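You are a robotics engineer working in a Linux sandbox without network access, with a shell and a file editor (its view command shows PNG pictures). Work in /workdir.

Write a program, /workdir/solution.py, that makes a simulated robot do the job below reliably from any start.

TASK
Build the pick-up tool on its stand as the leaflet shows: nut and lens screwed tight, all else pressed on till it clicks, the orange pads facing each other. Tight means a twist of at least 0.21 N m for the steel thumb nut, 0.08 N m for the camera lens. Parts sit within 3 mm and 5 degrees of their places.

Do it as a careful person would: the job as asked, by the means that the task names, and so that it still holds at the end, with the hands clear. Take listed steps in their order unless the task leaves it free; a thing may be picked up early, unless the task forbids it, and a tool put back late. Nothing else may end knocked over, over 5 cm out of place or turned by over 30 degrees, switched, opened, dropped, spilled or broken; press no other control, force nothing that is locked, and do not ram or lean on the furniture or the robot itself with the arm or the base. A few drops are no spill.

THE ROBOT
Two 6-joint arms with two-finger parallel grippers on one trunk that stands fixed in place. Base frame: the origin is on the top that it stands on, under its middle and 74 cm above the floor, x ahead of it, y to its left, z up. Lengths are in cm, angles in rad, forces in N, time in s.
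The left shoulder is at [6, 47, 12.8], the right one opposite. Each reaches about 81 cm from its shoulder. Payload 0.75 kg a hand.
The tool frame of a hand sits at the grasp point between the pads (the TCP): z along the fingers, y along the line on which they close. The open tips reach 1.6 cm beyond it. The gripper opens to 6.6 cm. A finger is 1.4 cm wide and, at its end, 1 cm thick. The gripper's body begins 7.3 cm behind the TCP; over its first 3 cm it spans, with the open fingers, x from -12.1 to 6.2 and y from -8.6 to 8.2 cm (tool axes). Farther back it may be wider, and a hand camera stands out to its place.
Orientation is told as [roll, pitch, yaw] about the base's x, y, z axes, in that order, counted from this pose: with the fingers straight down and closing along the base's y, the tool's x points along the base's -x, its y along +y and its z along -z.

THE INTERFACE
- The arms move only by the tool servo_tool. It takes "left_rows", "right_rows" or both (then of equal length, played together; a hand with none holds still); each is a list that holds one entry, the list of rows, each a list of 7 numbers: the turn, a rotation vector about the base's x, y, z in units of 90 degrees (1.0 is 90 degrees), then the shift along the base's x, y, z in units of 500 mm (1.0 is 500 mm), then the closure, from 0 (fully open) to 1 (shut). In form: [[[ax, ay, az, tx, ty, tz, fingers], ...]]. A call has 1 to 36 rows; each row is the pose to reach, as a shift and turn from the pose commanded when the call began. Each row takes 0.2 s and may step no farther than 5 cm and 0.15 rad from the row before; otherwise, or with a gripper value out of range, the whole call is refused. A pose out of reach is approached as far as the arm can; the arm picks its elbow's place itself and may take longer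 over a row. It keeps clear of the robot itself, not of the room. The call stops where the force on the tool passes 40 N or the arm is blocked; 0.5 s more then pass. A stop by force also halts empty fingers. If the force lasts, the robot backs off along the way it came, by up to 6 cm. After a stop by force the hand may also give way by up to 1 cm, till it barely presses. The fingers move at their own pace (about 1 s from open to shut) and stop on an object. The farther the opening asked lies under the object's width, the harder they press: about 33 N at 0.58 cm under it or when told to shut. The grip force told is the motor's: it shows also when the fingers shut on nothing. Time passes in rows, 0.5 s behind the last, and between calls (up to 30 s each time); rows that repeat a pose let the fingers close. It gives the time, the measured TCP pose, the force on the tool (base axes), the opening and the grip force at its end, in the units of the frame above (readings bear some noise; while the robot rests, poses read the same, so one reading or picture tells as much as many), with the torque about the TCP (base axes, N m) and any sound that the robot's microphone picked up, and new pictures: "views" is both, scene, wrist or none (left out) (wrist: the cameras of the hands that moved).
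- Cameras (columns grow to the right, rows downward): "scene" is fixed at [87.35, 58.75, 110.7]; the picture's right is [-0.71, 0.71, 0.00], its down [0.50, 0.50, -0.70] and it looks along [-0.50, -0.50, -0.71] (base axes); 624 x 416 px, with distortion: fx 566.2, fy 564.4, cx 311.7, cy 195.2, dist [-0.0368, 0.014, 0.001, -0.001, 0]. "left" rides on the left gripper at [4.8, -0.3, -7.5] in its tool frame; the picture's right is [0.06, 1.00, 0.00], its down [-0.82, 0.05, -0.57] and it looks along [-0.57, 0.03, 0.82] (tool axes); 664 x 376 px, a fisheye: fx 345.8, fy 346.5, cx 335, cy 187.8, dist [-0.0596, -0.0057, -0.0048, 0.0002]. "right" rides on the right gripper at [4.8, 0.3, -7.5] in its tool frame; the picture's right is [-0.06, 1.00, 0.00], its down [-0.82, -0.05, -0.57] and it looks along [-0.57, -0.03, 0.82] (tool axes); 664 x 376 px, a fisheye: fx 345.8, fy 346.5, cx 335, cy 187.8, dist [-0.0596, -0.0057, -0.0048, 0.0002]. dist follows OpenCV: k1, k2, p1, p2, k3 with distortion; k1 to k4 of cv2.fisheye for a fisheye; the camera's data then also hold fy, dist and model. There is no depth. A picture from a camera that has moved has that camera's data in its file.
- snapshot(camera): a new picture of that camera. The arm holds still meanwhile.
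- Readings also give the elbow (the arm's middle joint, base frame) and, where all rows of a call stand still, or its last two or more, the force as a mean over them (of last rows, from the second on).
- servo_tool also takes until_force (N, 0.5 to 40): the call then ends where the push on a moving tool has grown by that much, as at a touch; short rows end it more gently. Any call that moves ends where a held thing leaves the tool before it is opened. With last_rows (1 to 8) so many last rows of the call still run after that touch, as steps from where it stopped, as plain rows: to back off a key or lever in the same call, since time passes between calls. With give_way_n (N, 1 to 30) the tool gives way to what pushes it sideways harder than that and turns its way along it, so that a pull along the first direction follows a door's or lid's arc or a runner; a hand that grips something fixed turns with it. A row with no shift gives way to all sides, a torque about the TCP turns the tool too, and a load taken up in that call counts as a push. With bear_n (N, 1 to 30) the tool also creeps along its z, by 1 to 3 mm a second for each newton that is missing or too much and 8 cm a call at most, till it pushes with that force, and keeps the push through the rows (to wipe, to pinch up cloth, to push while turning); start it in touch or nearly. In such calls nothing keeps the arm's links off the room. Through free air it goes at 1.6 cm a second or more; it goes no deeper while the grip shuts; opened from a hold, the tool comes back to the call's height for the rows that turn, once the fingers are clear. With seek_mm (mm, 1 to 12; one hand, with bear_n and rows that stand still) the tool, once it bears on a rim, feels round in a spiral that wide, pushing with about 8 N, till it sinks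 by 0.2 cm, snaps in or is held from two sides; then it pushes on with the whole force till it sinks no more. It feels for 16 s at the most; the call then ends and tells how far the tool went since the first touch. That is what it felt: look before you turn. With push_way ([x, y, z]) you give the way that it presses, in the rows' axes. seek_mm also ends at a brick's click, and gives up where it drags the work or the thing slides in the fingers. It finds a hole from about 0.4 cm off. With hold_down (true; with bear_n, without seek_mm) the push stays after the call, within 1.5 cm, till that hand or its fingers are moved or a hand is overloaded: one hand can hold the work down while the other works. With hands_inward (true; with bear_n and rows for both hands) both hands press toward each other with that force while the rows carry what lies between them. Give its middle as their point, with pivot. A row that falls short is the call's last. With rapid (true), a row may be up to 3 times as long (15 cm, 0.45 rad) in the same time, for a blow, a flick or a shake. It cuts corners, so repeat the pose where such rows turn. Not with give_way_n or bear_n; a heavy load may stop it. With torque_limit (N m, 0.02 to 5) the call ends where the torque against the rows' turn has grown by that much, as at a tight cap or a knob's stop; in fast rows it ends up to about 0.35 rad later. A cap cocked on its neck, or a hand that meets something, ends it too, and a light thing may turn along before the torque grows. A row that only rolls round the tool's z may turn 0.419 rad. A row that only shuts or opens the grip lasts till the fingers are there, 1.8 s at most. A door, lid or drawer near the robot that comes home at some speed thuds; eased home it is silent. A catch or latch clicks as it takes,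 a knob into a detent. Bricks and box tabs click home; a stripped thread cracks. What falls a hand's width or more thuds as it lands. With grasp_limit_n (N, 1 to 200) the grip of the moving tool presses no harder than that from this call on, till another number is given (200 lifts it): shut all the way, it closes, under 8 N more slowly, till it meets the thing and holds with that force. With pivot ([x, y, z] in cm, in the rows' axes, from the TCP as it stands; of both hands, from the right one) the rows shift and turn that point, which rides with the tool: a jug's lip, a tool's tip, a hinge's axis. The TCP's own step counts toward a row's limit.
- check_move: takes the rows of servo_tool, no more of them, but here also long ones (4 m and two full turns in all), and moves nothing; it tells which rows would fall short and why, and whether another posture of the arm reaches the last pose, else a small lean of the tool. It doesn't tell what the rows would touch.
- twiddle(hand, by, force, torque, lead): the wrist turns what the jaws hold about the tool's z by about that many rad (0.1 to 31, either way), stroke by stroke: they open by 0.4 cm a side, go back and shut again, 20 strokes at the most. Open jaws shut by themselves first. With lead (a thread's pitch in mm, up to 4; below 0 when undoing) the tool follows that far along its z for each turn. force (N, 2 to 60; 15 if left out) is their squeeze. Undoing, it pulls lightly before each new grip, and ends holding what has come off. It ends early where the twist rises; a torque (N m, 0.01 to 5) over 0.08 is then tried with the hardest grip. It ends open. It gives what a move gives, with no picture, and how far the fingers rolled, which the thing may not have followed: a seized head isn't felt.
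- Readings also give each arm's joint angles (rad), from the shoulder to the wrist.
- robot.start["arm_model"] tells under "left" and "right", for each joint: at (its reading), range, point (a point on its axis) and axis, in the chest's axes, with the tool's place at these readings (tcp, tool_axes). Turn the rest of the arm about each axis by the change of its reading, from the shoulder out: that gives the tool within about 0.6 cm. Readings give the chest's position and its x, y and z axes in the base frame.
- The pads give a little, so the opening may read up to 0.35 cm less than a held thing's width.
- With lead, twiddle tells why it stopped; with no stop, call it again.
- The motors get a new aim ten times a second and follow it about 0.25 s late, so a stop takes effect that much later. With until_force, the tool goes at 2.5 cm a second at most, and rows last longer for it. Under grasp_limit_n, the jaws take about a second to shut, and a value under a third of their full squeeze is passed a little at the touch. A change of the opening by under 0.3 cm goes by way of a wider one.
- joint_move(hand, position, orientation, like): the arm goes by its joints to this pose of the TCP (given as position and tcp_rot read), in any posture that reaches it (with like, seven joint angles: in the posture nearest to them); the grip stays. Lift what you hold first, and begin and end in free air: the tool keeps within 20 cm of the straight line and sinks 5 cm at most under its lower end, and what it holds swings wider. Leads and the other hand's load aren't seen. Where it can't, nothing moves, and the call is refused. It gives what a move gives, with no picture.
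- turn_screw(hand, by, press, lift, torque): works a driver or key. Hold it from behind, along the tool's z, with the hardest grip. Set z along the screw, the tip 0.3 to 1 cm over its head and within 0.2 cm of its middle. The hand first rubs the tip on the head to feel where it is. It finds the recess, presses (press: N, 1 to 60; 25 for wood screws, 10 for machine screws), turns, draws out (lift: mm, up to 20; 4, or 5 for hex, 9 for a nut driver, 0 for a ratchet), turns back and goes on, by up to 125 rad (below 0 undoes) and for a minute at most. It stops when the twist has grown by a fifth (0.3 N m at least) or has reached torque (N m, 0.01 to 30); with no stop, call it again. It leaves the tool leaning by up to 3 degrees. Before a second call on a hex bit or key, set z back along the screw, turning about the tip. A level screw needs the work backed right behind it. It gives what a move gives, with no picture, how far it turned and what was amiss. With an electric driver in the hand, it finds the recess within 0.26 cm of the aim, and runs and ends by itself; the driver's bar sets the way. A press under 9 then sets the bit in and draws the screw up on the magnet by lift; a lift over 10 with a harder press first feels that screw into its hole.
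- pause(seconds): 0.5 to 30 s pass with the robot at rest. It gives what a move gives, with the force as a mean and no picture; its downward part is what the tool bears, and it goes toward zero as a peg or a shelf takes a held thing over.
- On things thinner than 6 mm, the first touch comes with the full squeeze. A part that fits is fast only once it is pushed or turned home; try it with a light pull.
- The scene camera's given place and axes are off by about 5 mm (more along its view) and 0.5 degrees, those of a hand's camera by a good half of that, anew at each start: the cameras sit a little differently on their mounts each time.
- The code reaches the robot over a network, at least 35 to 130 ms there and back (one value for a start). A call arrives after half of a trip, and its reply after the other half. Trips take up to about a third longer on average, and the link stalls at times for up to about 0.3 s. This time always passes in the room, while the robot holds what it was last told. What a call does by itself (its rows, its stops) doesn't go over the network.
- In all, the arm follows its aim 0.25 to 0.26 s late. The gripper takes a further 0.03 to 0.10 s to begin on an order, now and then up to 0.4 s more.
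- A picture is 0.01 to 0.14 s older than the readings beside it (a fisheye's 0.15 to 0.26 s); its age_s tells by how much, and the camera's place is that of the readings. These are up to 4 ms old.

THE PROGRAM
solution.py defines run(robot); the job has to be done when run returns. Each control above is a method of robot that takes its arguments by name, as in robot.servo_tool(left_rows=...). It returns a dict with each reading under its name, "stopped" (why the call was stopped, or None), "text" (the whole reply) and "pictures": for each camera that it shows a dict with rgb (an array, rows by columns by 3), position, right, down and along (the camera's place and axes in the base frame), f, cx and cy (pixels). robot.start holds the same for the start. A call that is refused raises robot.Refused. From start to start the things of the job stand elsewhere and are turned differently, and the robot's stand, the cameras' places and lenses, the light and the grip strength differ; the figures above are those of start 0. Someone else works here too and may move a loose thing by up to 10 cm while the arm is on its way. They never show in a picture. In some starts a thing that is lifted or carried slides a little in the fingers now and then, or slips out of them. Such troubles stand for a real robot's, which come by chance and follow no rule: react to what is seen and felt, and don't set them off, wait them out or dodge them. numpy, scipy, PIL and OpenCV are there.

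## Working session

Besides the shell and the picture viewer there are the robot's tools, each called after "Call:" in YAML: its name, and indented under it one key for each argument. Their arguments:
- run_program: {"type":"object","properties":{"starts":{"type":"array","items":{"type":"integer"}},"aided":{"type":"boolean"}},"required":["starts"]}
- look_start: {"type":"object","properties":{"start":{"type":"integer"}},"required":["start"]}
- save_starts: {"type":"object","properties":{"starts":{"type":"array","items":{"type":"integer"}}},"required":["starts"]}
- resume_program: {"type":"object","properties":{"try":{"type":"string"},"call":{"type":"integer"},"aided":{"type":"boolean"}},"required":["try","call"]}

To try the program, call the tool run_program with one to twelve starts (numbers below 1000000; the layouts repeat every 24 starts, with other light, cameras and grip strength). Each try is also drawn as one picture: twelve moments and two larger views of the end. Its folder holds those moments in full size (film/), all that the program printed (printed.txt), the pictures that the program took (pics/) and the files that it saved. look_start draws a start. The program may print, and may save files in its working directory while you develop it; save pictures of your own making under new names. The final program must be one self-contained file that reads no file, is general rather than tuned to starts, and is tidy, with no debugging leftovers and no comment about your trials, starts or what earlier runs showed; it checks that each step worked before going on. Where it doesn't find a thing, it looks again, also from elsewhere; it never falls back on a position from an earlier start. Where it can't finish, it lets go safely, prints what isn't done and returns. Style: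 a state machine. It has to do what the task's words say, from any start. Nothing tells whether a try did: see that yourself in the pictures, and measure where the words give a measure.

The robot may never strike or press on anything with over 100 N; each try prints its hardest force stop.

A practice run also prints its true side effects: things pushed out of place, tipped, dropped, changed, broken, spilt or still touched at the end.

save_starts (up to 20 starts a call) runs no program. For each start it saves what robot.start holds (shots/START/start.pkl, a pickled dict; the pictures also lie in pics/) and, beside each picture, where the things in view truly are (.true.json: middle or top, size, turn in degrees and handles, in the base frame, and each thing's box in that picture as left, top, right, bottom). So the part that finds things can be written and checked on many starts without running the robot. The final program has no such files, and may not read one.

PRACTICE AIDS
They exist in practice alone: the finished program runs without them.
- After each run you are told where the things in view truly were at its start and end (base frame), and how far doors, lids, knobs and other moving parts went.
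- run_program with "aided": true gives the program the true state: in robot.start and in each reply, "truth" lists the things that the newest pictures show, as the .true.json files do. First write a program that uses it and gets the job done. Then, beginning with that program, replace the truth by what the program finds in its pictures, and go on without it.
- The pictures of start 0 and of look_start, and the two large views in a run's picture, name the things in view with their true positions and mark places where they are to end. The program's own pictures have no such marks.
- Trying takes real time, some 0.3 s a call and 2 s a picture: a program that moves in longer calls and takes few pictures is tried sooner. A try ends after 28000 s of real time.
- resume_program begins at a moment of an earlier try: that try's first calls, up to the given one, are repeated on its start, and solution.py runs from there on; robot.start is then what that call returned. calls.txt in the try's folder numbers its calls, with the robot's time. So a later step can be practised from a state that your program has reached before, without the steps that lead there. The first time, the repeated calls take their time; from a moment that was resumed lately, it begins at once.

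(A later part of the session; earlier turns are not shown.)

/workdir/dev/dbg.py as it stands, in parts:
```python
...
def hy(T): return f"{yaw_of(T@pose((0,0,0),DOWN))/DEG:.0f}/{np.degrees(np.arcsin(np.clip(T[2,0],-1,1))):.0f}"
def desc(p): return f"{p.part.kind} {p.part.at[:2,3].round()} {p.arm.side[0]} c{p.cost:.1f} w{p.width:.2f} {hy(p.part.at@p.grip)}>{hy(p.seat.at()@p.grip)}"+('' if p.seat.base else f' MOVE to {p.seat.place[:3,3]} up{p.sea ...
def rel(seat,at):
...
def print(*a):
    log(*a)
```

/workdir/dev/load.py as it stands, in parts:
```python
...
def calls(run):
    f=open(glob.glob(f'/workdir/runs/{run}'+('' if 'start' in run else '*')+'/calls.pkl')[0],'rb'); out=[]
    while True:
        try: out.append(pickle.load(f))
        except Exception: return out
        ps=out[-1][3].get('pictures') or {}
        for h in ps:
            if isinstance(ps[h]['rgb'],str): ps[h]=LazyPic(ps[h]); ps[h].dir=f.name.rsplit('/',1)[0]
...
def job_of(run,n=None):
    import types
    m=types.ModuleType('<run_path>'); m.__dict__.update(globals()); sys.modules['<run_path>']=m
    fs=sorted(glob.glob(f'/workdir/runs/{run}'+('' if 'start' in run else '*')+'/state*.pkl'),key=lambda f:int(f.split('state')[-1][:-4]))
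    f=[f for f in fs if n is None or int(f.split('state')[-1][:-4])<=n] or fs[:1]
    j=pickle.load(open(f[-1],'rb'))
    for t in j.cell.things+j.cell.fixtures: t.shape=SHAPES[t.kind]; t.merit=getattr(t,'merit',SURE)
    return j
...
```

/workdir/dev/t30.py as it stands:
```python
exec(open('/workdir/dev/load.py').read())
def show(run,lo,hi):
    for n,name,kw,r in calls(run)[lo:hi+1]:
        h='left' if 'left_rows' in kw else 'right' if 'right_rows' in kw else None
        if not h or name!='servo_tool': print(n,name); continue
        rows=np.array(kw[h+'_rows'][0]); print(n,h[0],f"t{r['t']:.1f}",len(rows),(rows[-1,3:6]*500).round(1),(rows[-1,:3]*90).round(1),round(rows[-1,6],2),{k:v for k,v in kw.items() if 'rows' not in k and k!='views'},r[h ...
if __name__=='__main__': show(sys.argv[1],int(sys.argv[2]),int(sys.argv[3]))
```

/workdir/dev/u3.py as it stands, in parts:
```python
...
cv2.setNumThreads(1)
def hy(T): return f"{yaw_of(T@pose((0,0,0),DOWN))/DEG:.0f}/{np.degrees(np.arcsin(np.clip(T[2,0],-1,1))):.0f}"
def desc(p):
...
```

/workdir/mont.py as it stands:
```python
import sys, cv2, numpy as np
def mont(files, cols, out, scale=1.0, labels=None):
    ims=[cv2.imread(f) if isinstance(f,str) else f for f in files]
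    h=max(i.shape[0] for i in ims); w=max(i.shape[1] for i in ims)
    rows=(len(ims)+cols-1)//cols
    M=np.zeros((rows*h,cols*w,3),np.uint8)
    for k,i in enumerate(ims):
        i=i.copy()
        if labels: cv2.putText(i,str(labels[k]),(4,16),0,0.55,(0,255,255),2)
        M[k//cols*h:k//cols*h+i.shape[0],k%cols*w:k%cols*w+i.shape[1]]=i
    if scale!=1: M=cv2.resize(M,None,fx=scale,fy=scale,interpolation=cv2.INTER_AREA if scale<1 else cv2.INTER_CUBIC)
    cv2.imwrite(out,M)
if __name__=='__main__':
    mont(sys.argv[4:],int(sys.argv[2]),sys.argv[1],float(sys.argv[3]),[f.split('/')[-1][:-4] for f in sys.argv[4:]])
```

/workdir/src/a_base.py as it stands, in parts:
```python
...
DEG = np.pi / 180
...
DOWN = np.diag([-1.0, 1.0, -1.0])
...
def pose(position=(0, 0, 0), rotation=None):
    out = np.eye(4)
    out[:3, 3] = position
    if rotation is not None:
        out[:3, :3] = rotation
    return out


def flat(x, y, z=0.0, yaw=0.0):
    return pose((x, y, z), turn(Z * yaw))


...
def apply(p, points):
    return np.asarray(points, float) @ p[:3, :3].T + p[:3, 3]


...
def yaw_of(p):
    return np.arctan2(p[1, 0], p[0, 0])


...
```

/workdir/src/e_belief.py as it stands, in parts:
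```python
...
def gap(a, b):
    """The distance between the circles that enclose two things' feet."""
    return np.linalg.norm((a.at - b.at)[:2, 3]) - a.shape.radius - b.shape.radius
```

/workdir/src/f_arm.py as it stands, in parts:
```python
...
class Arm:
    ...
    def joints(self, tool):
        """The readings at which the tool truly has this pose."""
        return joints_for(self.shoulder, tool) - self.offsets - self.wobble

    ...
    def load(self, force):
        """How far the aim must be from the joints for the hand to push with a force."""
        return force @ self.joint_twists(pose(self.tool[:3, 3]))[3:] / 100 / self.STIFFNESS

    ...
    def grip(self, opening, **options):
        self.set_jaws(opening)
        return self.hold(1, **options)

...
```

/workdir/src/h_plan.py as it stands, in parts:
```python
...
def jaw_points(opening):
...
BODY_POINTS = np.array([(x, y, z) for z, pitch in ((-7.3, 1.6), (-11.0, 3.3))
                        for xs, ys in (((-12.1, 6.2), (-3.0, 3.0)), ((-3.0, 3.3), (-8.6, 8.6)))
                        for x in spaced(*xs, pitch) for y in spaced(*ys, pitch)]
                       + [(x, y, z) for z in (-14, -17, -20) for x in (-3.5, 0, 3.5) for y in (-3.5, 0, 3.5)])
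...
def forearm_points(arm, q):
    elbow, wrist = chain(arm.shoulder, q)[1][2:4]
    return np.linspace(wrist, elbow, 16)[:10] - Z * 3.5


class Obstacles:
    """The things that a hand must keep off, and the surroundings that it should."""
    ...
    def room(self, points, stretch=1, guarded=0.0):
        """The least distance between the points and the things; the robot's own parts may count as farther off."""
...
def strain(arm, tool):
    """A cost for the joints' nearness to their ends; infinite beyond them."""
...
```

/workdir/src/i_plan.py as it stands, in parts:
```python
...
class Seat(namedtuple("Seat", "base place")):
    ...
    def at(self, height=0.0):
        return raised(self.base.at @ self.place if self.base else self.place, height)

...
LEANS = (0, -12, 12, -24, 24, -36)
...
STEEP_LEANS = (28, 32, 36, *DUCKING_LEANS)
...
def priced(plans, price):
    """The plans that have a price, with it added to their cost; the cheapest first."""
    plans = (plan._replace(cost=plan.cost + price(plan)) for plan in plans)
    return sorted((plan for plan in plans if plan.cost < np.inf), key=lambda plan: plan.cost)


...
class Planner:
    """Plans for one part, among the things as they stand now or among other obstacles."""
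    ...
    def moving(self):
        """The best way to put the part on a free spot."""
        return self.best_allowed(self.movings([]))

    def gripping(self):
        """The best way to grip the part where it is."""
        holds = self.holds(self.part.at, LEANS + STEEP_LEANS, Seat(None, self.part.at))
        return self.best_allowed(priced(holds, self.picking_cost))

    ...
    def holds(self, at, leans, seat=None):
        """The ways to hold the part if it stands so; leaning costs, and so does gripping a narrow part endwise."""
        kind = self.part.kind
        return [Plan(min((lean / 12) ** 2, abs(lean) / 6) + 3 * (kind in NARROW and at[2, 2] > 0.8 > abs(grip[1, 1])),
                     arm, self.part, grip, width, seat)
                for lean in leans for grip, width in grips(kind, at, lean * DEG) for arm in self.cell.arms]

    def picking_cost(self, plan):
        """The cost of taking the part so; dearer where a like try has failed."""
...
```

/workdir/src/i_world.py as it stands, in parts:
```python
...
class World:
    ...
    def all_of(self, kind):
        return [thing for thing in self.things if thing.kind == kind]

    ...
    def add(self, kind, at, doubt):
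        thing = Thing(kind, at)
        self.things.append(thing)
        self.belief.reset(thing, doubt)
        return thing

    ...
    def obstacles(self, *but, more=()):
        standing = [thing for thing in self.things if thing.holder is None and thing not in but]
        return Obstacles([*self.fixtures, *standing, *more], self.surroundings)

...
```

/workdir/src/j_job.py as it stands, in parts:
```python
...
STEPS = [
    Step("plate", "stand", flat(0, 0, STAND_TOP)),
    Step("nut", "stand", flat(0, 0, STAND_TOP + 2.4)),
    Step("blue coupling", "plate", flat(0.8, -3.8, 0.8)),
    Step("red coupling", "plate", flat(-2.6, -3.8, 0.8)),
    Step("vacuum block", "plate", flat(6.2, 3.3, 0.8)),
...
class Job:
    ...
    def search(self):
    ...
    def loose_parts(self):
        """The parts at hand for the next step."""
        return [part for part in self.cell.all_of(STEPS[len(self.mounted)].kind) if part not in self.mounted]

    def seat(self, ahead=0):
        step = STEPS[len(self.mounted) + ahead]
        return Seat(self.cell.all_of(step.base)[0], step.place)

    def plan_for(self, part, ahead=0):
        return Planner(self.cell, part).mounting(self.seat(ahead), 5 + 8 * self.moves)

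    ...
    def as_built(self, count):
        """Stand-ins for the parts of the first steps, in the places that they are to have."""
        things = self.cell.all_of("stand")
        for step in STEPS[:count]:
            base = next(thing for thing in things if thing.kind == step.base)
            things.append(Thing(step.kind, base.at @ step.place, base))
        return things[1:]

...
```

```bash
cd /workdir; grep -v " see " runs/047_start91/log.txt | cut -c1-230 | tail -42
```

```text
[784 1125s]  merit cup 1.33
[785 1126s]   !  right hand out of reach, approached as far as the arm can: row 3 (row 3: the arm would meet the robot's body; short by 0.4 cm and 0.0 rad) | stops so far: 1, th
[785 1126s] Trouble: the hand did not get down to the cup.
[790 1133s]  hints cup1.36(5,-34,-0.0,t0)
[798 1140s]  inspected>1.07 cup1.35(5,-34,-0.1,t0) cup1.07(5,-34,2.0,t180)
[1176 1140s] == state797 real 2282s cup [  5. -34.] r c23.7 w1.80 90/12>-164/12 (184s)
[1179 1207s]  merit cup 1.34
[1182 1211s]  merit cup 1.3
[1202 1238s]   ! snap 
[1202 1238s]  sink True SNAP 19.5/33 18.3/29 16.8/17 14.1/6 12.4/2 11.3/4 8.3/6 5.6/7 3.7/10 1.0/9 0.8/9 -0.2/3 xy [-0.3 -0.2]
[1202 1238s]  inserted None [-0.1  0.3 -1.7  0.5  0.3 -0.1] grip 6.4
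[1205 1242s] CHECK cup SEARCH sup0.64 [-0.2 -0.  -0.6 -0.1  0.1 -0.1] true [16.1, -3.8] z10.5 yaw-28.0 tilt0
[1209 1242s] == state1204 real 2342s cup [  5. -28.] r c5.9 w1.82 52/-0>61/-0 (4s)
[1212 1252s]  merit cup 1.33
[1215 1258s]  merit cup 1.28
[1234 1283s]  sink True  18.6/51 17.0/28 12.8/17 11.6/11 9.4/8 8.6/11 6.7/8 4.3/5 3.6/5 3.1/2 -0.2/10 xy [0.5 0.9]
[1235 1283s] Trouble: the cup does not go in.
[1254 1305s]  sink True  22.5/22 18.7/7 16.7/6 14.7/7 9.4/16 9.6/5 7.7/11 5.5/3 3.6/1 3.0/8 2.3/12 -1.2/12 xy [1.1 0.6]
[1255 1305s]  inserted None [ 1.1  0.9 -3.1 -0.1 -0.6 -0.1] grip 6.1
[1258 1309s] CHECK cup PRESS sup0.71 [ 0.1  0.9 -0.2 -0.2  0.  -0.1] true [16.0, -0.6] z10.6 yaw135.0 tilt0
[1266 1321s]   ! snap 
[1266 1321s]  sink True SNAP 17.1/7 13.4/3 10.6/6 10.0/2 7.2/7 6.7/9 6.2/8 xy [0.7 0.2]
[1270 1326s] CHECK cup SEARCH sup0.66 [ 0.1  0.5 -0.6 -0.1  0.  -0.1] true [16.0, -0.6] z10.5 yaw135.0 tilt0
[1274 1326s] == state1269 real 2469s finger [  6. -23.] r c8.9 w1.29 -156/0>0/0 (3s)
[1277 1336s]  merit finger 1.31
[1280 1341s]  merit finger 1.27
[1301 1374s]   ! snap 
[1301 1374s]  sink True SNAP 21.2/14 17.9/21 14.7/3 14.7/2 12.1/8 9.0/13 7.6/9 5.9/3 2.6/7 1.6/7 1.5/7 0.2/1 xy [-0.1 -0. ]
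[1301 1374s]  inserted None [-0.   0.1 -1.3  0.3 -0.6  0. ] grip 6.4
[1304 1378s] CHECK finger SEARCH sup0.73 [-0.   0.2 -0.3 -0.1  0.1 -0. ] true [11.0, -3.7] z9.1 yaw90.0 tilt0
[1304 1378s] Trouble: no hand can get at the finger.
[1311 1393s]  hints fing1.29(4,8,-0.0,t0)
[1319 1410s]  inspected>1.07 fing1.29(4,8,-0.1,t0)
[1319 1410s] Trouble: no hand can get at the finger.
[1323 1420s]  hints fing1.31(4,8,-0.0,t0) fing0.96(-4,10,0.7,t90)
[1331 1436s]  inspected>1.07 fing1.29(4,8,-0.1,t0)
[1331 1436s] Trouble: no hand can get at the finger.
[1335 1446s]  hints fing1.31(4,8,-0.0,t0) fing0.96(-4,10,0.5,t84)
[1343 1461s]  inspected>1.07 fing1.28(4,8,-0.1,t0)
[1343 1461s] Trouble: no hand can get at the finger.
[1345 1469s] Not mounted: finger, ring light, diffuser
[1345 1469s] END real 2668
```

```bash
cd /workdir; cat > dev/y8.py <<'E'
exec(open('/workdir/dev/load.py').read())
j=job_of('047_start91',53); c=j.cell; c.allowed=lambda *a:True
def desc(p): return None if p is None else f"{p.part.kind} {p.part.at[:2,3].round()} {p.arm.side[0]} c{p.cost:.1f} w{p.width:.2f} yaw{yaw_of(p.part.at@p.grip@pose((0,0,0),DOWN))/DEG:.0f} lean{np.degrees(np.arcsin((p.part.at@p.grip)[2,0])):.0f}"
for t in c.things: print(t.kind,t.at[:3,3].round(1),round(yaw_of(t.at)/DEG),round(gap(t,c.all_of('stand')[0]),1))
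print({step.kind: count for count, step in enumerate(STEPS) if count})
for part in c.all_of('finger'):
    later=Planner(c,part,c.obstacles(more=j.as_built(11))).gripping(); print('later',desc(later),'now',desc(Planner(c,part).gripping()))
    print(desc(Planner(c,part).moving()))
j=job_of('047_start91',1303); c=j.cell; c.allowed=lambda *a:True
for part in j.loose_parts(): print('end',desc(Planner(c,part).gripping()),desc(Planner(c,part).moving()),desc(j.plan_for(part)))
E
python3 dev/y8.py; python3 dev/t30.py 047_start91 53 68 | cut -c1-100 | head -20
```

```text
red coupling [22.1 -3.2  0. ] 14 -0.4
vacuum block [24.9  9.4 -0. ] 79 -0.5
diffuser [28.7 21.6  0. ] 1 8.6
camera [25.7 37.5 -0. ] -12 22.0
ring light [43.3 28.3  0. ] 4 23.9
lens [29.7  0.5 -0. ] -7 3.3
finger [ 4.   7.8 -0.1] -1 -2.5
rest [ 14.4 -21.1   0. ] 90 9.0
blue coupling [ 21.1 -24.2   0. ] 9 17.2
gripper body [  5.9 -15.4  -0. ] 117 6.5
cup [  5.3 -34.1  -0. ] 9 26.3
cup [  5.2 -28.1   0. ] -13 20.5
finger [  6.2 -23.4  -0.1] -65 15.9
plate [11.5 30.7 -0. ] -84 5.1
stand [12.8  3.9 -0.1] -90 -22.2
nut [-3.8 13.7 -0.1] 0 6.3
{'nut': 1, 'blue coupling': 2, 'red coupling': 3, 'vacuum block': 4, 'gripper body': 5, 'camera': 6, 'lens': 7, 'cup': 9, 'finger': 11, 'ring light': 12, 'diffuser': 13}
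later None now finger [4. 8.] r c11.0 w1.29 yaw89 lean12
finger [4. 8.] r c15.0 w1.29 yaw89 lean12
later finger [  6. -23.] r c1.8 w1.38 yaw115 lean0 now finger [  6. -23.] r c1.8 w1.38 yaw115 lean0
finger [  6. -23.] r c5.7 w1.38 yaw115 lean0
end None None None
53 l t142.9 24 [ 7.1 38.7 -8.3] [ -35.   -20.3 -116.2] 0.0 {} [-1.08, 18.13, 11.77] [   0.4  -13.5 -
54 snapshot
55 check_move
56 check_move
57 check_move
58 check_move
59 check_move
60 l t153.8 24 [294.8 219.7 106.5] [ 12.5   7.4 120.7] 0.0 {} [27.76, 40.02, 22.11] [-0.1 -0.6 -3.3]
61 check_move
62 check_move
63 check_move
64 check_move
65 check_move
66 check_move
67 check_move
68 check_move
```

```bash
cd /workdir; cat > dev/y9.py <<'E'
exec(open('/workdir/dev/load.py').read())
for n,name,kw,r in calls(sys.argv[1])[int(sys.argv[2]):int(sys.argv[3])+1]:
    if name=='check_move': print(n,list(kw)[0],len(list(kw.values())[0][0]),r['text'][:330].replace('\n',' '))
    else: print(n,name)
E
python3 dev/y9.py 047_start91 55 70
```

```text
55 left_rows 17 every row is in reach
56 left_rows 21 every row is in reach
57 left_rows 15 every row is in reach
58 left_rows 19 every row is in reach
59 left_rows 22 every row is in reach
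60 servo_tool
61 right_rows 17 every row is in reach
62 right_rows 21 every row is in reach
63 right_rows 20 right hand would fall short: row 18 (row 18: the arm would meet the robot's body; short by 1.3 cm and 0.0 rad; another posture of the arm reaches the last pose)
64 right_rows 21 right hand would fall short: row 19 (row 19: the arm would meet the robot's body; short by 1.5 cm and 0.0 rad; another posture of the arm reaches the last pose)
65 left_rows 16 every row is in reach
66 left_rows 20 every row is in reach
67 left_rows 15 every row is in reach
68 left_rows 19 every row is in reach
69 left_rows 17 every row is in reach
70 servo_tool
```

View /workdir/shots/19/pics/000_scene.png

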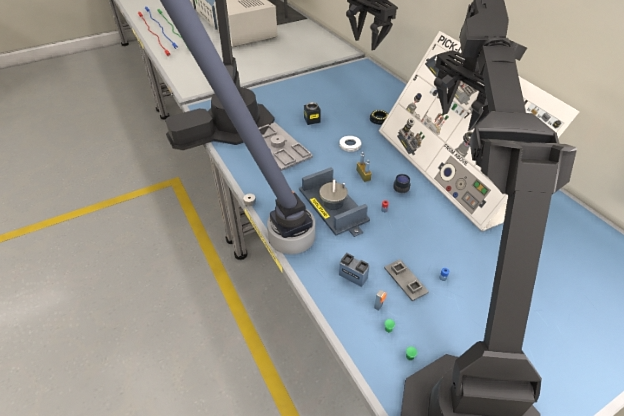

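```bash
cd /workdir; cat > dev/y8.py <<'E'
exec(open('/workdir/dev/load.py').read())
j=job_of('047_start91',53); c=j.cell; c.allowed=lambda *a:True
def desc(p): return None if p is None else f"{p.part.kind} {p.part.at[:2,3].round()} {p.arm.side[0]} c{p.cost:.1f} w{p.width:.2f} yaw{yaw_of(p.part.at@p.grip@pose((0,0,0),DOWN))/DEG:.0f} lean{np.degrees(np.arcsin((p.part.at@p.grip)[2,0])):.0f}"
part=c.all_of('finger')[0]; P=Planner(c,part); O=c.obstacles()
pole=Obstacles(c.fixtures[:1],c.surroundings)
for p in P.holds(part.at,LEANS+STEEP_LEANS):
    tool=part.at@p.grip; s=strain(p.arm,tool); body=apply(tool,BODY_POINTS); jaws=apply(tool,jaw_points(round(p.width+1.2,1)))
    if s<np.inf and pole.room(body)>-1: print(desc(p),'strain %.1f jaw %.2f body %.2f pole %.2f/%.2f fore %.1f low %.1f cost %.1f'%(s,O.room(jaws,3,1.5),O.room(body,1,1.5),pole.room(body),pole.room(jaws),pole.room(forearm_points(p.arm,p.arm.joints(tool))),body[:,2].min(),P.picking_cost(p)))
E
python3 dev/y8.py; python3 dev/y9.py 047_start91 184 224 | cut -c1-150 | uniq -c -f3 | head -30
```

```text
finger [4. 8.] l c1.0 w1.38 yaw179 lean-12 strain 0.0 jaw 0.61 body 0.84 pole -0.66/0.25 fore 8.4 low 9.4 cost inf
finger [4. 8.] r c1.0 w1.38 yaw179 lean-12 strain 0.0 jaw 0.61 body 0.84 pole -0.66/0.25 fore 5.8 low 9.4 cost inf
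finger [4. 8.] l c1.0 w1.38 yaw-1 lean12 strain 0.0 jaw 0.52 body 0.72 pole -0.78/-0.98 fore 8.4 low 8.2 cost inf
finger [4. 8.] r c1.0 w1.38 yaw-1 lean12 strain 0.0 jaw 0.52 body 0.72 pole -0.78/-0.98 fore 5.8 low 8.2 cost inf
finger [4. 8.] r c4.0 w1.29 yaw89 lean12 strain 2.0 jaw 0.60 body 1.51 pole 0.01/1.19 fore 2.4 low 8.2 cost 7.0
finger [4. 8.] l c4.0 w1.38 yaw179 lean-24 strain 0.0 jaw 0.61 body 0.44 pole -0.23/0.53 fore 9.0 low 7.7 cost inf
finger [4. 8.] r c4.0 w1.38 yaw179 lean-24 strain 0.0 jaw 0.61 body 0.44 pole -0.23/0.53 fore 9.0 low 7.7 cost inf
finger [4. 8.] l c4.0 w1.38 yaw-1 lean24 strain 0.0 jaw 0.61 body 0.43 pole -0.46/-0.12 fore 9.0 low 5.3 cost inf
finger [4. 8.] r c4.0 w1.38 yaw-1 lean24 strain 0.0 jaw 0.61 body 0.43 pole -0.46/-0.12 fore 9.0 low 5.3 cost inf
finger [4. 8.] l c6.0 w1.38 yaw179 lean-36 strain 0.0 jaw 0.61 body 0.49 pole 1.53/0.51 fore 9.0 low 5.7 cost inf
finger [4. 8.] r c6.0 w1.38 yaw179 lean-36 strain 0.0 jaw 0.61 body 0.49 pole 1.53/0.51 fore 9.0 low 5.7 cost inf
finger [4. 8.] l c4.7 w1.38 yaw-1 lean28 strain 0.0 jaw 0.61 body 0.47 pole 0.10/0.15 fore 9.0 low 4.3 cost inf
finger [4. 8.] r c4.7 w1.38 yaw-1 lean28 strain 0.0 jaw 0.61 body 0.47 pole 0.10/0.15 fore 9.0 low 4.3 cost inf
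finger [4. 8.] l c5.3 w1.38 yaw-1 lean32 strain 0.0 jaw 0.61 body 0.60 pole 0.69/0.42 fore 9.0 low 3.3 cost inf
finger [4. 8.] r c5.3 w1.38 yaw-1 lean32 strain 0.0 jaw 0.61 body 0.60 pole 0.69/0.42 fore 9.0 low 3.3 cost inf
finger [4. 8.] l c6.0 w1.38 yaw-1 lean36 strain 0.0 jaw 0.61 body 0.08 pole 1.29/0.44 fore 9.0 low 2.2 cost inf
finger [4. 8.] r c6.0 w1.38 yaw-1 lean36 strain 0.0 jaw 0.61 body 0.08 pole 1.29/0.44 fore 9.0 low 2.2 cost inf
finger [4. 8.] l c8.0 w1.38 yaw179 lean-48 strain 0.1 jaw -0.26 body -0.57 pole 2.17/0.50 fore 9.0 low 3.6 cost inf
finger [4. 8.] r c8.0 w1.38 yaw179 lean-48 strain 0.1 jaw -0.26 body -0.57 pole 2.17/0.50 fore 9.0 low 3.6 cost inf
finger [4. 8.] l c8.7 w1.38 yaw179 lean-52 strain 0.2 jaw -0.44 body -1.28 pole 2.60/0.51 fore 9.0 low 2.9 cost inf
finger [4. 8.] r c8.7 w1.38 yaw179 lean-52 strain 0.1 jaw -0.44 body -1.28 pole 2.60/0.51 fore 9.0 low 2.9 cost inf
finger [4. 8.] l c9.3 w1.38 yaw179 lean-56 strain 0.2 jaw -0.92 body -1.60 pole 3.18/0.51 fore 9.0 low 2.2 cost inf
finger [4. 8.] r c9.3 w1.38 yaw179 lean-56 strain 0.1 jaw -0.92 body -1.60 pole 3.18/0.51 fore 9.0 low 2.2 cost inf
finger [4. 8.] l c10.0 w1.38 yaw179 lean-60 strain 0.2 jaw -1.77 body -1.66 pole 3.86/0.52 fore 9.0 low 1.5 cost inf
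finger [4. 8.] r c10.0 w1.38 yaw179 lean-60 strain 0.1 jaw -1.77 body -1.66 pole 3.86/0.52 fore 9.0 low 1.5 cost inf
      1 184 snapshot
     17 185 left_rows 18 every row is in reach
      1 202 servo_tool
      1 203 right_rows 22 right hand would fall short: row 11, 12, 13, 14, 15, 16, 17, 18, 19, 20, 21, 22 (row 11: the arm would meet the robot's body; short 
      1 204 right_rows 21 right hand would fall short: row 10, 11, 12, 13, 14, 15, 16, 17, 18, 19, 20, 21 (row 10: the arm would meet the robot's body; short 
      1 205 right_rows 22 right hand would fall short: row 11, 12, 13, 14, 15, 16, 17, 18, 19, 20, 21, 22 (row 11: the arm would meet the robot's body; short 
      1 206 right_rows 21 right hand would fall short: row 10, 11, 12, 13, 14, 15, 16, 17, 18, 19, 20, 21 (row 10: the arm would meet the robot's body; short 
      1 207 right_rows 22 right hand would fall short: row 11, 12, 13, 14, 15, 16, 17, 18, 19, 20, 21, 22 (row 11: the arm would meet the robot's body; short 
      1 208 right_rows 21 right hand would fall short: row 10, 11, 12, 13, 14, 15, 16, 17, 18, 19, 20, 21 (row 10: the arm would meet the robot's body; short 
      1 209 right_rows 23 right hand would fall short: row 11, 12, 13, 14, 15, 16, 17, 18, 19, 20, 21, 22, 23 (row 11: the arm would meet the robot's body; sh
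      1 210 right_rows 21 right hand would fall short: row 9, 10, 11, 12, 13, 14, 15, 16, 17, 18, 19, 20, 21 (row 9: the arm would meet the robot's body; shor
      1 211 right_rows 26 right hand would fall short: row 14, 15, 16, 17, 18, 19, 20, 21, 22, 23, 24, 25, 26 (row 14: the arm would meet the robot's body; sh
      1 212 right_rows 29 right hand would fall short: row 16, 17, 18, 19, 20, 21, 22, 23, 24, 25, 26, 27, 28, 29 (row 16: the arm would meet the robot's body
      1 213 right_rows 23 right hand would fall short: row 11, 12, 13, 14, 15, 16, 17, 18, 19, 20, 21, 22, 23 (row 11: the arm would meet the robot's body; sh
      1 214 right_rows 22 right hand would fall short: row 10, 11, 12, 13, 14, 15, 16, 17, 18, 19, 20, 21, 22 (row 10: the arm would meet the robot's body; sh
      1 215 right_rows 27 right hand would fall short: row 14, 15, 16, 17, 18, 19, 20, 21, 22, 23, 24, 25, 26, 27 (row 14: the arm would meet the robot's body
      1 216 right_rows 30 right hand would fall short: row 16, 17, 18, 19, 20, 21, 22, 23, 24, 25, 26, 27, 28, 29, 30 (row 16: the arm would meet the robot's 
      1 217 right_rows 23 right hand would fall short: row 11, 12, 13, 14, 15, 16, 17, 18, 19, 20, 21, 22, 23 (row 11: the arm would meet the robot's body; sh
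      1 218 right_rows 22 right hand would fall short: row 10, 11, 12, 13, 14, 15, 16, 17, 18, 19, 20, 21, 22 (row 10: the arm would meet the robot's body; sh
      1 219 right_rows 27 right hand would fall short: row 14, 15, 16, 17, 18, 19, 20, 21, 22, 23, 24, 25, 26, 27 (row 14: the arm would meet the robot's body
      1 220 right_rows 30 right hand would fall short: row 16, 17, 18, 19, 20, 21, 22, 23, 24, 25, 26, 27, 28, 29, 30 (row 16: the arm would meet the robot's 
      1 221 right_rows 27 right hand would fall short: row 14, 15, 16, 17, 18, 19, 20, 21, 22, 23, 24, 25, 26, 27 (row 14: the arm would meet the robot's body
      1 222 right_rows 30 right hand would fall short: row 16, 17, 18, 19, 20, 21, 22, 23, 24, 25, 26, 27, 28, 29, 30 (row 16: the arm would meet the robot's 
      2 223 left_rows 19 every row is in reach
```

```bash
cd /workdir; cat >> dev/y8.py <<'E'
print()
for p in P.holds(part.at,LEANS+STEEP_LEANS):
    tool=part.at@p.grip; body=apply(tool,BODY_POINTS); jaws=apply(tool,jaw_points(round(p.width+1.2,1)))
    if p.width<1.33 and pole.room(body)>0: print(desc(p),p.arm.joints(tool),'jaw %.2f body %.2f pole %.2f/%.2f fore %.1f low %.1f'%(O.room(jaws,3,1.5),O.room(body,1,1.5),pole.room(body),pole.room(jaws),pole.room(forearm_points(p.arm,p.arm.joints(tool))),body[:,2].min()))
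E
python3 dev/y8.py | sed -n '/^$/,$p'; cat src/d_kin.py
```

```text
finger [4. 8.] l c4.0 w1.29 yaw89 lean12 [-1.62  0.17  2.06  0.01  0.7   3.16] jaw 0.60 body 1.51 pole 0.01/1.19 fore 9.0 low 8.2
finger [4. 8.] r c4.0 w1.29 yaw89 lean12 [1.58 1.06 0.48 0.02 1.83 0.05] jaw 0.60 body 1.51 pole 0.01/1.19 fore 2.4 low 8.2
finger [4. 8.] l c7.0 w1.29 yaw89 lean24 [-1.63  0.09  2.23  0.04  0.4   3.13] jaw 0.60 body 2.59 pole 1.09/1.22 fore 9.0 low 5.3
finger [4. 8.] r c7.0 w1.29 yaw89 lean24 [1.58 1.23 0.2  0.04 2.15 0.06] jaw 0.60 body 2.59 pole 1.09/1.22 fore 2.6 low 5.3
finger [4. 8.] l c7.7 w1.29 yaw89 lean28 [-1.63  0.07  2.29  0.06  0.29  3.11] jaw 0.60 body 3.23 pole 1.73/1.20 fore 9.0 low 4.3
finger [4. 8.] r c7.7 w1.29 yaw89 lean28 [1.58 1.25 0.2  0.04 2.21 0.06] jaw 0.60 body 3.23 pole 1.73/1.20 fore 2.6 low 4.3
finger [4. 8.] l c8.3 w1.29 yaw89 lean32 [-1.63  0.06  2.34  0.11  0.18  3.06] jaw 0.60 body 2.41 pole 2.40/1.19 fore 9.0 low 3.3
finger [4. 8.] r c8.3 w1.29 yaw89 lean32 [1.58 1.26 0.2  0.04 2.26 0.06] jaw 0.60 body 2.41 pole 2.40/1.19 fore 2.6 low 3.3
finger [4. 8.] l c9.0 w1.29 yaw89 lean36 [-1.63  0.05  2.39  0.29  0.07  2.87] jaw 0.60 body 1.53 pole 3.07/1.19 fore 9.0 low 2.2
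finger [4. 8.] r c9.0 w1.29 yaw89 lean36 [1.58 1.27 0.2  0.05 2.32 0.06] jaw 0.60 body 1.53 pole 3.07/1.19 fore 2.2 low 2.2
finger [4. 8.] l c11.0 w1.29 yaw-91 lean-48 [-1.64  0.07  2.53  3.02  0.28 -3.  ] jaw 0.60 body 4.13 pole 2.86/1.33 fore 9.0 low 3.6
finger [4. 8.] r c11.0 w1.29 yaw-91 lean-48 [ 1.58  1.32  0.2   0.06  2.48 -3.07] jaw 0.60 body 4.13 pole 2.86/1.33 fore 1.0 low 3.6
finger [4. 8.] l c11.7 w1.29 yaw-91 lean-52 [-1.64  0.09  2.57  3.05  0.41 -3.03] jaw 0.60 body 3.63 pole 3.85/1.34 fore 9.0 low 2.9
finger [4. 8.] r c11.7 w1.29 yaw-91 lean-52 [ 1.58  1.34  0.2   0.07  2.54 -3.07] jaw 0.60 body 3.63 pole 3.85/1.34 fore 1.0 low 2.9
finger [4. 8.] l c12.3 w1.29 yaw-91 lean-56 [-1.64  0.13  2.6   3.06  0.55 -3.05] jaw 0.55 body 3.15 pole 4.86/1.35 fore 9.0 low 2.2
finger [4. 8.] r c12.3 w1.29 yaw-91 lean-56 [ 1.58  1.35  0.2   0.07  2.59 -3.07] jaw 0.55 body 3.15 pole 4.86/1.35 fore 1.0 low 2.2
finger [4. 8.] l c13.0 w1.29 yaw-91 lean-60 [-1.64  0.17  2.63  3.07  0.69 -3.06] jaw 0.60 body 2.57 pole 5.86/1.36 fore 9.0 low 1.5
finger [4. 8.] r c13.0 w1.29 yaw-91 lean-60 [ 1.58  1.37  0.2   0.08  2.64 -3.06] jaw 0.60 body 2.57 pole 5.86/1.36 fore 1.1 low 1.5
# ----------------------------------------------------------------------------------------
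# The arm's kinematics (six joints; the left arm's turning joints are mirrored to the right's sense)
# ----------------------------------------------------------------------------------------

UPPER_ARM = np.array([5.95, 0.0, 30.0])
FOREARM = 30.0
HAND = 19.98


def chain(shoulder, q):
    """The tool's pose, and a point on and the direction of each joint's axis."""
    waist = turn(Z * q[0])
    upper = waist @ turn(Y * q[1])
    fore = upper @ turn(Y * q[2])
    rolled = fore @ turn(Z * q[3])
    tool = rolled @ turn(Y * q[4]) @ turn(Z * q[5])
    elbow = shoulder + upper @ UPPER_ARM
    wrist = elbow + fore[:, 2] * FOREARM
    points = np.array([shoulder, shoulder, elbow, wrist, wrist, wrist])
    axes = np.array([Z, waist[:, 1], waist[:, 1], fore[:, 2], rolled[:, 1], tool[:, 2]])
    return pose(wrist + tool[:, 2] * HAND, tool), points, axes


def joints_for(shoulder, tool):
    wrist = tool[:3, 3] - tool[:3, 2] * HAND - shoulder
    upper, slant = np.linalg.norm(UPPER_ARM), np.arctan2(UPPER_ARM[0], UPPER_ARM[2])
    bend = np.arccos(np.clip((wrist @ wrist - upper ** 2 - FOREARM ** 2) / (2 * upper * FOREARM), -1, 1))
    lift = (np.arctan2(np.hypot(*wrist[:2]), wrist[2]) - slant
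            - np.arctan2(FOREARM * np.sin(bend), upper + FOREARM * np.cos(bend)))
    waist = np.arctan2(wrist[1], wrist[0])
    rest = (turn(Z * waist) @ turn(Y * (lift + bend + slant))).T @ tool[:3, :3]
    return np.array([waist, lift, bend + slant, np.arctan2(rest[1, 2], rest[0, 2]),
                     np.arccos(np.clip(rest[2, 2], -1, 1)), np.arctan2(rest[2, 1], -rest[2, 0])])
```

```bash
cd /workdir; grep -v " see " runs/047_start91/log.txt | cut -c1-200 | grep -n -B12 "^\[784" | head -14; grep -h "robot's body" runs/04[57]*/log.txt | cut -c1-160 | head; grep -H "^.*== state" runs/04[57]*/log.txt | grep -E "\(([6-9][0-9]|[0-9]{3})s\)" | cut -c1-150
```

```text
115-[706 1061s]   ! snap 
116-[706 1061s]  sink True SNAP 3.5/0 3.3/5 xy [-0.3  0.4]
117-[708 1065s]  reseated True
118-[730 1075s] == state708 real 1997s cup [  5. -34.] r c13.5 w1.80 90/12>-164/12 (32s)
119-[733 1088s]  merit cup 1.3
120-[736 1092s]  merit cup 1.27
121-[737 1094s]   !  right hand out of reach, approached as far as the arm can: row 2 (row 2: the arm would meet the robot's body; short by 0.5 cm and 0.017 rad) | stops so far: 1, 
122-[737 1094s] Trouble: the hand did not get down to the cup.
123-[742 1101s]  hints cup1.33(5,-34,-0.0,t0)
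124-[750 1107s]  inspected>1.07 cup1.35(5,-34,-0.1,t0)
125-[778 1107s] == state749 real 2067s cup [  5. -34.] r c16.7 w1.80 90/12>-164/12 (28s)
126-[781 1121s]  merit cup 1.36
127:[784 1125s]  merit cup 1.33
[737 1094s]   !  right hand out of reach, approached as far as the arm can: row 2 (row 2: the arm would meet the robot's body; short by 0.5 cm and 0.017 rad) | 
[785 1126s]   !  right hand out of reach, approached as far as the arm can: row 3 (row 3: the arm would meet the robot's body; short by 0.4 cm and 0.0 rad) | st
[401 581s]   !  left hand out of reach, approached as far as the arm can: row 6 (row 6: the arm would meet the robot's body; short by 0.5 cm and 0.0 rad)
runs/047_start129/log.txt:[744 818s] == state542 real 1629s cup [ 23. -10.] r c34.7 w1.80 3/12>-150/12 (107s)
runs/047_start90/log.txt:[764 828s] == state546 real 1630s cup [  2. -33.] r c16.2 w1.80 91/12>-149/12 (95s)
runs/047_start91/log.txt:[1176 1140s] == state797 real 2282s cup [  5. -34.] r c23.7 w1.80 90/12>-164/12 (184s)
runs/047_start92/log.txt:[60 110s] == state37 real 359s plate [14. 31.] l c7.2 w3.80 -29/0>60/-0 (66s)
runs/047_start95/log.txt:[54 104s] == state37 real 325s plate [ 7. 24.] l c6.8 w3.80 44/-0>60/0 (63s)
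```

```bash
cd /workdir; cat > dev/y10.py <<'E'
exec(open('/workdir/dev/load.py').read())
def hy(T): return f"{yaw_of(T@pose((0,0,0),DOWN))/DEG:.0f}/{np.degrees(np.arcsin(np.clip(T[2,0],-1,1))):.0f}"
def desc(p): return None if p is None else f"{p.part.kind} {p.part.at[:2,3].round()} {p.arm.side[0]} c{p.cost:.1f} w{p.width:.2f} {hy(p.part.at@p.grip)}>{hy(p.seat.at()@p.grip)}"
j=job_of(sys.argv[1],int(sys.argv[2])); c=j.cell; c.allowed=lambda *a:True
for part in j.loose_parts():
  for ahead in (0,1):
    P=Planner(c,part); seat=j.seat(ahead)
    placings = priced(P.holds(flat(0, 0), LEANS, seat), P.placing_cost)
    turned = priced([plan._replace(grip=flat(0, 0, 0, angle) @ plan.grip, seat=seat.turned(-angle)) for plan in placings for angle in P.how.turns],P.picking_cost)
    seen=set()
    for p in turned:
        k=hy(p.part.at@p.grip).split('/')[1].replace('-0','0')
        if k not in seen: seen.add(k); print(ahead,desc(p),'pick %.1f'%P.picking_cost(p))
E
python3 dev/y10.py 047_start91 708; python3 dev/y9.py 047_start91 709 730 | cut -c1-170
```

```text
0 cup [  5. -34.] r c7.6 w1.80 105/12>-164/12 pick 2.7
0 cup [  5. -34.] r c11.2 w1.81 45/24>1/24 pick 3.4
0 cup [  5. -34.] r c11.4 w1.82 90/0>-164/0 pick 7.7
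0 cup [  5. -34.] r c11.5 w1.80 -135/-12>166/-12 pick 6.8
0 cup [  5. -34.] r c11.6 w1.81 -30/-24>166/-24 pick 3.9
0 cup [  5. -34.] r c15.3 w1.82 -150/-36>136/-36 pick 5.5
1 cup [  5. -34.] r c7.6 w1.80 105/12>31/12 pick 2.7
1 cup [  5. -34.] r c11.2 w1.81 45/24>1/24 pick 3.4
1 cup [  5. -34.] r c11.5 w1.80 -135/-12>166/-12 pick 6.8
1 cup [  5. -34.] r c11.6 w1.82 90/0>46/-0 pick 7.7
1 cup [  5. -34.] r c11.6 w1.81 -30/-24>-179/-24 pick 3.9
1 cup [  5. -34.] r c15.3 w1.82 -150/-36>151/-36 pick 5.5
0 cup [  5. -28.] r c5.6 w1.82 63/0>-164/0 pick 1.9
0 cup [  5. -28.] r c6.6 w1.80 3/-12>166/-12 pick 1.9
0 cup [  5. -28.] r c6.8 w1.80 48/12>-164/12 pick 1.9
0 cup [  5. -28.] r c10.0 w1.81 93/24>1/24 pick 2.3
0 cup [  5. -28.] r c10.7 w1.81 3/-24>166/-24 pick 3.0
0 cup [  5. -28.] r c13.2 w1.82 168/-36>136/-36 pick 3.4
1 cup [  5. -28.] r c5.8 w1.82 63/0>46/-0 pick 1.9
1 cup [  5. -28.] r c6.6 w1.80 3/-12>166/-12 pick 1.9
1 cup [  5. -28.] r c6.8 w1.80 48/12>31/12 pick 1.9
1 cup [  5. -28.] r c10.0 w1.81 93/24>1/24 pick 2.3
1 cup [  5. -28.] r c10.7 w1.81 3/-24>-179/-24 pick 3.0
1 cup [  5. -28.] r c13.3 w1.82 168/-36>151/-36 pick 3.4
709 left_rows 30 every row is in reach
710 servo_tool
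711 right_rows 19 right hand would fall short: row 18, 19 (row 18: the arm would meet the robot's body; short by 1.6 cm and 0.0 rad; no clear posture reaches the last pos
712 right_rows 22 right hand would fall short: row 21, 22 (row 21: the arm would meet the robot's body; short by 1.7 cm and 0.0 rad; no clear posture reaches the last pos
713 right_rows 18 every row is in reach
714 right_rows 22 every row is in reach
715 right_rows 19 every row is in reach
716 right_rows 23 every row is in reach
717 right_rows 16 every row is in reach
718 right_rows 20 every row is in reach
719 right_rows 19 every row is in reach
720 right_rows 23 every row is in reach
721 right_rows 16 every row is in reach
722 right_rows 20 every row is in reach
723 right_rows 12 every row is in reach
724 right_rows 16 every row is in reach
725 right_rows 19 right hand would fall short: row 18, 19 (row 18: the arm would meet the robot's body; short by 1.6 cm and 0.0 rad; no clear posture reaches the last pos
726 right_rows 22 right hand would fall short: row 21, 22 (row 21: the arm would meet the robot's body; short by 1.7 cm and 0.0 rad; no clear posture reaches the last pos
727 right_rows 18 every row is in reach
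728 right_rows 22 every row is in reach
729 right_rows 12 every row is in reach
730 right_rows 16 every row is in reach
```

```bash
cd /workdir; cat > dev/y11.py <<'E'
exec(open('/workdir/dev/load.py').read())
import re
V=[];S=[]
for d in sorted(glob.glob('runs/04[567]_start*')):
    for n,name,kw,r in calls(d.split('/')[-1]):
        m=re.search(r"robot's body; short by ([0-9.]+) cm and ([0-9.]+)",r.get('text',''))
        if m: (V if name=='check_move' else S).append((float(m[1]),float(m[2])))
V=np.array(V); print(len(V),np.sort(V[:,0])[:40],S)
E
python3 dev/y11.py; python3 dev/t30.py 047_start91 731 738 | cut -c1-200;  python3 dev/y9.py 047_start91 713 714
```

```text
629 [0.2 0.3 0.3 0.3 0.3 0.3 0.3 0.3 0.3 0.3 0.3 0.3 0.4 0.4 0.4 0.4 0.4 0.4 0.4 0.4 0.4 0.4 0.4 0.4 0.4 0.4 0.4 0.4 0.4 0.4 0.4 0.4 0.4 0.4 0.4 0.4 0.4 0.4 0.4 0.4] [(0.5, 0.017), (0.4, 0.0), (0.5, 0.0)]
731 check_move
732 r t1088.1 19 [-222.4   62.4 -149.8] [-10.2  10.3  90.2] 0.0 {} [5.33, -34.41, 7.76] [ 0.9 13.2 88.8] F [0.2, 5.6, 1.7] 6.6 0.0  
733 snapshot
734 r t1090.0 1 [0. 0. 0.] [0. 0. 0.] 0.55 {} [5.33, -34.45, 7.75] [ 0.9 13.1 88.9] F [-0.2, 5.4, 1.3] 3.0 0.2  
735 r t1092.2 7 [  2.6  -2.2 -38.2] [-1.5 -0.9  7.1] 0.55 {} [5.33, -34.4, 3.95] [ 0.3 14.2 95.4] F [0.0, 1.0, 3.7] 3.0 0.0  
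736 snapshot
737 r t1093.6 9 [  2.8  -1.2 -19.8] [ 0.7  0.1 -0.8] 0.55 {} [5.33, -34.42, 3.93] [ 0.3 14.2 95.4] F [0.3, 0.8, 2.8] 3.0 0.0  
738 r t1096.5 11 [ 1.8  3.6 44.7] [1.4 0.  0.5] 0.55 {} [5.52, -34.61, 7.84] [-0.3 14.  96.1] F [0.9, 0.1, -6.4] 3.0 0.0  
713 right_rows 18 every row is in reach
714 right_rows 22 every row is in reach
```

```bash
cd /workdir; grep -v " see " runs/047_start90/log.txt | grep -B8 -A3 "^\[842 " | cut -c1-200; python3 dev/t30.py 047_start90 818 843 | cut -c1-175; grep -h -A3 "CHECK diffuser PRESS\|CHECK finger PRESS" runs/04[57]*/log.txt | grep -v " see "| cut -c1-150
```

```text
[793 891s] CHECK cup SEARCH sup0.78 [-0.  -0.3 -0.7  0.1 -0.1 -0.1] true [16.1, -10.7] z10.5 yaw42.0 tilt0
[797 891s] == state792 real 1699s cup [ 34. -21.] r c5.8 w1.82 171/0>46/-0 (4s)
[800 898s]  merit cup 1.25
[803 903s]  merit cup 1.26
[821 929s]  sink True  19.2/18 17.9/6 15.4/5 14.2/5 12.0/1 9.2/7 7.6/3 5.8/7 2.9/7 0.3/5 xy [-0.4 -0.3]
[822 929s]  inserted None [-1.6 -0.2 -2.1  1.5  1.1 -0. ] grip 3.5
[825 933s] CHECK cup PRESS sup0.72 [-0.8  0.1 -2.5 -2.4 -0.5 -0.1] true [16.1, -13.9] z10.5 yaw120.0 tilt0
[835 946s]  sink False  14.8/16 13.5/8 11.4/3 8.3/6 7.8/3 7.8/3 7.8/3 7.8/4 7.8/3 xy [0.3 0.1]
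[842 954s]   ! pop 
[843 956s]  press 21  11.8/3 11.8/3 11.8/2 11.8/4 11.7/5 11.8/8 11.8/7 11.6/12 11.7/11 xy [1.1 0.2]
[847 961s] CHECK cup PRESS sup0.73 [-0.9  0.1 -2.9 -2.2 -0.9 -0.1] true [16.1, -13.8] z10.5 yaw121.0 tilt0
[859 978s]  sink False  16.8/20 14.7/2 13.4/6 11.5/2 9.6/7 8.3/3 8.1/3 8.1/2 8.1/4 8.1/4 8.2/5 xy [-0.1  0.5]
818 r t925.7 2 [ 0.1  0.3 -2. ] [-0.2  0.1 -0. ] 1.0 {} [16.58, -14.29, 13.0] [-1.6 -0.6 48. ] F [-0.3, 0.4, 3.3] 1.68 6.1  
819 r t926.7 2 [-0.1 -0.  -2. ] [-0.3  0.1 -0. ] 1.0 {} [16.55, -14.36, 12.82] [-1.8 -0.1 48. ] F [-0.7, -1.2, 3.9] 1.68 5.7  
820 r t928.2 2 [ 0.  0. -2.] [-0.3  0.1  0. ] 1.0 {} [16.56, -14.35, 12.53] [-1.9  0.3 47.9] F [-1.2, -1.8, 1.2] 1.68 3.9  
821 r t929.2 2 [ 0.  0. -2.] [-0.3  0.1  0. ] 1.0 {} [16.54, -14.3, 12.27] [-2.   0.6 47.9] F [-1.3, -3.1, 1.8] 1.68 3.5  
822 snapshot
823 r t930.8 1 [0. 0. 0.] [0. 0. 0.] 0.58 {} [16.51, -14.31, 12.21] [-1.9  0.8 47.8] F [-1.3, -2.9, 1.5] 2.78 0.1  
824 r t932.8 7 [ 1.1  1.  39.1] [ 1.3  0.  -0.9] 0.58 {} [16.46, -14.41, 15.16] [-1.7  1.2 47.4] F [-0.1, -1.7, -5.6] 2.78 0.0  
825 snapshot
826 r t935.8 1 [0. 0. 0.] [0. 0. 0.] 0.98 {} [16.52, -14.42, 15.35] [-1.8  0.9 47.2] F [0.1, 1.0, -3.7] 0.0 24.8  
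827 r t938.0 8 [  2.9   2.9 -16.8] [0.1 0.  0.2] 0.98 {} [16.93, -13.82, 14.57] [-1.  -0.6 47.2] F [-1.6, -0.8, 2.9] 0.0 25.0  
828 r t939.1 2 [-0.3 -0.6 -2. ] [-0.5  0.2  0. ] 0.98 {} [16.89, -13.88, 14.44] [-1.2 -0.3 47.2] F [0.0, 1.9, 3.9] 0.0 24.3  
829 r t940.1 2 [-0.1 -0.3 -2. ] [-0.4  0.1  0. ] 0.98 {} [16.87, -13.97, 14.24] [-1.4  0.  47.2] F [0.2, 0.5, 4.4] 0.0 25.2  
830 r t941.0 2 [ 0.   0.2 -2. ] [-0.3  0.1  0. ] 0.98 {} [16.86, -13.99, 13.93] [-1.6  0.6 47.2] F [-2.1, -1.7, 1.4] 0.0 24.8  
831 r t942.0 2 [ 0.1  0.3 -2. ] [-0.2  0.1  0. ] 0.98 {} [16.9, -13.92, 13.88] [-1.6  0.5 47.2] F [0.6, 0.7, 5.8] 0.0 25.2  
832 r t943.0 2 [-0.1 -0.  -2. ] [-0.3  0.1  0. ] 0.98 {} [16.9, -13.92, 13.88] [-1.7  0.6 47.2] F [-2.4, -5.6, 5.6] 0.0 24.6  
833 r t944.0 2 [-0.1 -0.  -2. ] [-0.3  0.1  0. ] 0.98 {} [16.91, -13.93, 13.88] [-1.8  0.8 47.2] F [-2.2, -5.6, 6.1] 0.0 25.3  
834 r t945.0 2 [-0.1  0.  -0. ] [0. 0. 0.] 0.98 {} [16.92, -13.92, 13.88] [-1.8  0.9 47.2] F [-2.0, -5.3, 9.3] 0.0 25.0  
835 r t946.0 2 [-0.2 -0.   0. ] [-0.   0.1  0. ] 0.98 {} [16.91, -13.91, 13.88] [-1.7  0.9 47.1] F [-1.9, -4.5, 8.4] 0.0 24.6  
836 r t947.2 3 [-0.3 -1.1 -2.4] [-0.4  0.1  0. ] 0.98 {} [16.91, -13.93, 13.88] [-1.7  0.9 47.4] F [-1.3, -3.6, 11.2] 0.0 24.9  
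837 r t948.4 3 [-0.3 -1.1 -2.4] [-0.4  0.1  0. ] 0.98 {} [16.91, -13.93, 13.88] [-1.6  1.  47.5] F [-0.3, -3.6, 16.7] 0.0 24.3  
838 r t949.6 3 [-0.3 -1.1 -2.4] [-0.4  0.1  0. ] 0.98 {} [16.92, -13.92, 13.88] [-1.6  1.  47.5] F [-3.1, -6.0, 15.9] 0.0 24.6  
839 r t950.8 3 [-0.3 -1.1 -2.4] [-0.4  0.1  0. ] 0.98 {} [16.93, -13.91, 13.87] [-1.6  0.9 47.5] F [0.7, 2.6, 25.8] 0.0 24.9  
840 r t952.2 3 [-0.4 -1.2 -2.5] [-0.4  0.1  0. ] 0.98 {} [16.95, -13.89, 13.87] [-1.5  0.9 47.5] F [-0.4, 0.6, 22.0] 0.0 24.8  
841 r t953.3 3 [-0.3 -1.2 -2.3] [-0.4  0.1  0. ] 0.98 {} [16.94, -13.89, 13.87] [-1.5  0.9 47.5] F [0.9, 3.5, 29.8] 0.0 24.9  
842 r t954.5 3 [-0.3 -1.2 -2.3] [-0.4  0.1  0. ] 0.98 {} [17.0, -13.92, 13.85] [-1.5  0.8 47.5] F [0.4, 2.4, 32.6] 0.0 24.8 pop 
843 r t955.6 2 [ 2.2  7.8 16.4] [ 2.9 -0.9 -0. ] 0.98 {} [16.99, -13.91, 13.86] [-1.5  0.8 47.5] F [-1.2, -1.8, 9.1] 0.0 24.5  
[944 1204s] CHECK finger PRESS sup0.73 [ 0.1 -0.1  0.7 -0.   0.2  0.1] true [11.0, -0.7] z9.2 yaw-89.0 tilt0
[953 1217s]   ! snap 
[953 1217s]  sink True SNAP 11.6/23 9.9/27 7.6/11 7.2/14 5.2/7 4.7/5 4.4/12 3.7/10 xy [ 0. -1.]
--
[762 1060s] CHECK finger PRESS sup0.48 [-2.   0.6 -1.  -1.2  0.4  0.4] true [11.0, -5.8] z9.1 yaw-90.0 tilt0
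[771 1074s]  sink True  12.7/4 9.1/9 8.6/3 6.9/6 4.1/7 1.5/13 0.9/6 -2.7/9 xy [ 0.3 -0.9]
[774 1077s]  press 21  1.3/9 0.3/5 -0.2/7 -1.2/14 xy [-0.2 -1.4]
--
[775 1022s] CHECK finger PRESS sup0.74 [-0.1 -0.2 -0.2 -0.2 -0.1  0.4] true [10.9, -10.8] z9.2 yaw-90.0 tilt0
[782 1031s]   ! snap 
[782 1031s]  sink True SNAP 13.5/18 12.0/4 9.0/4 8.2/2 6.7/8 6.0/2 xy [-0.2  0.1]
```

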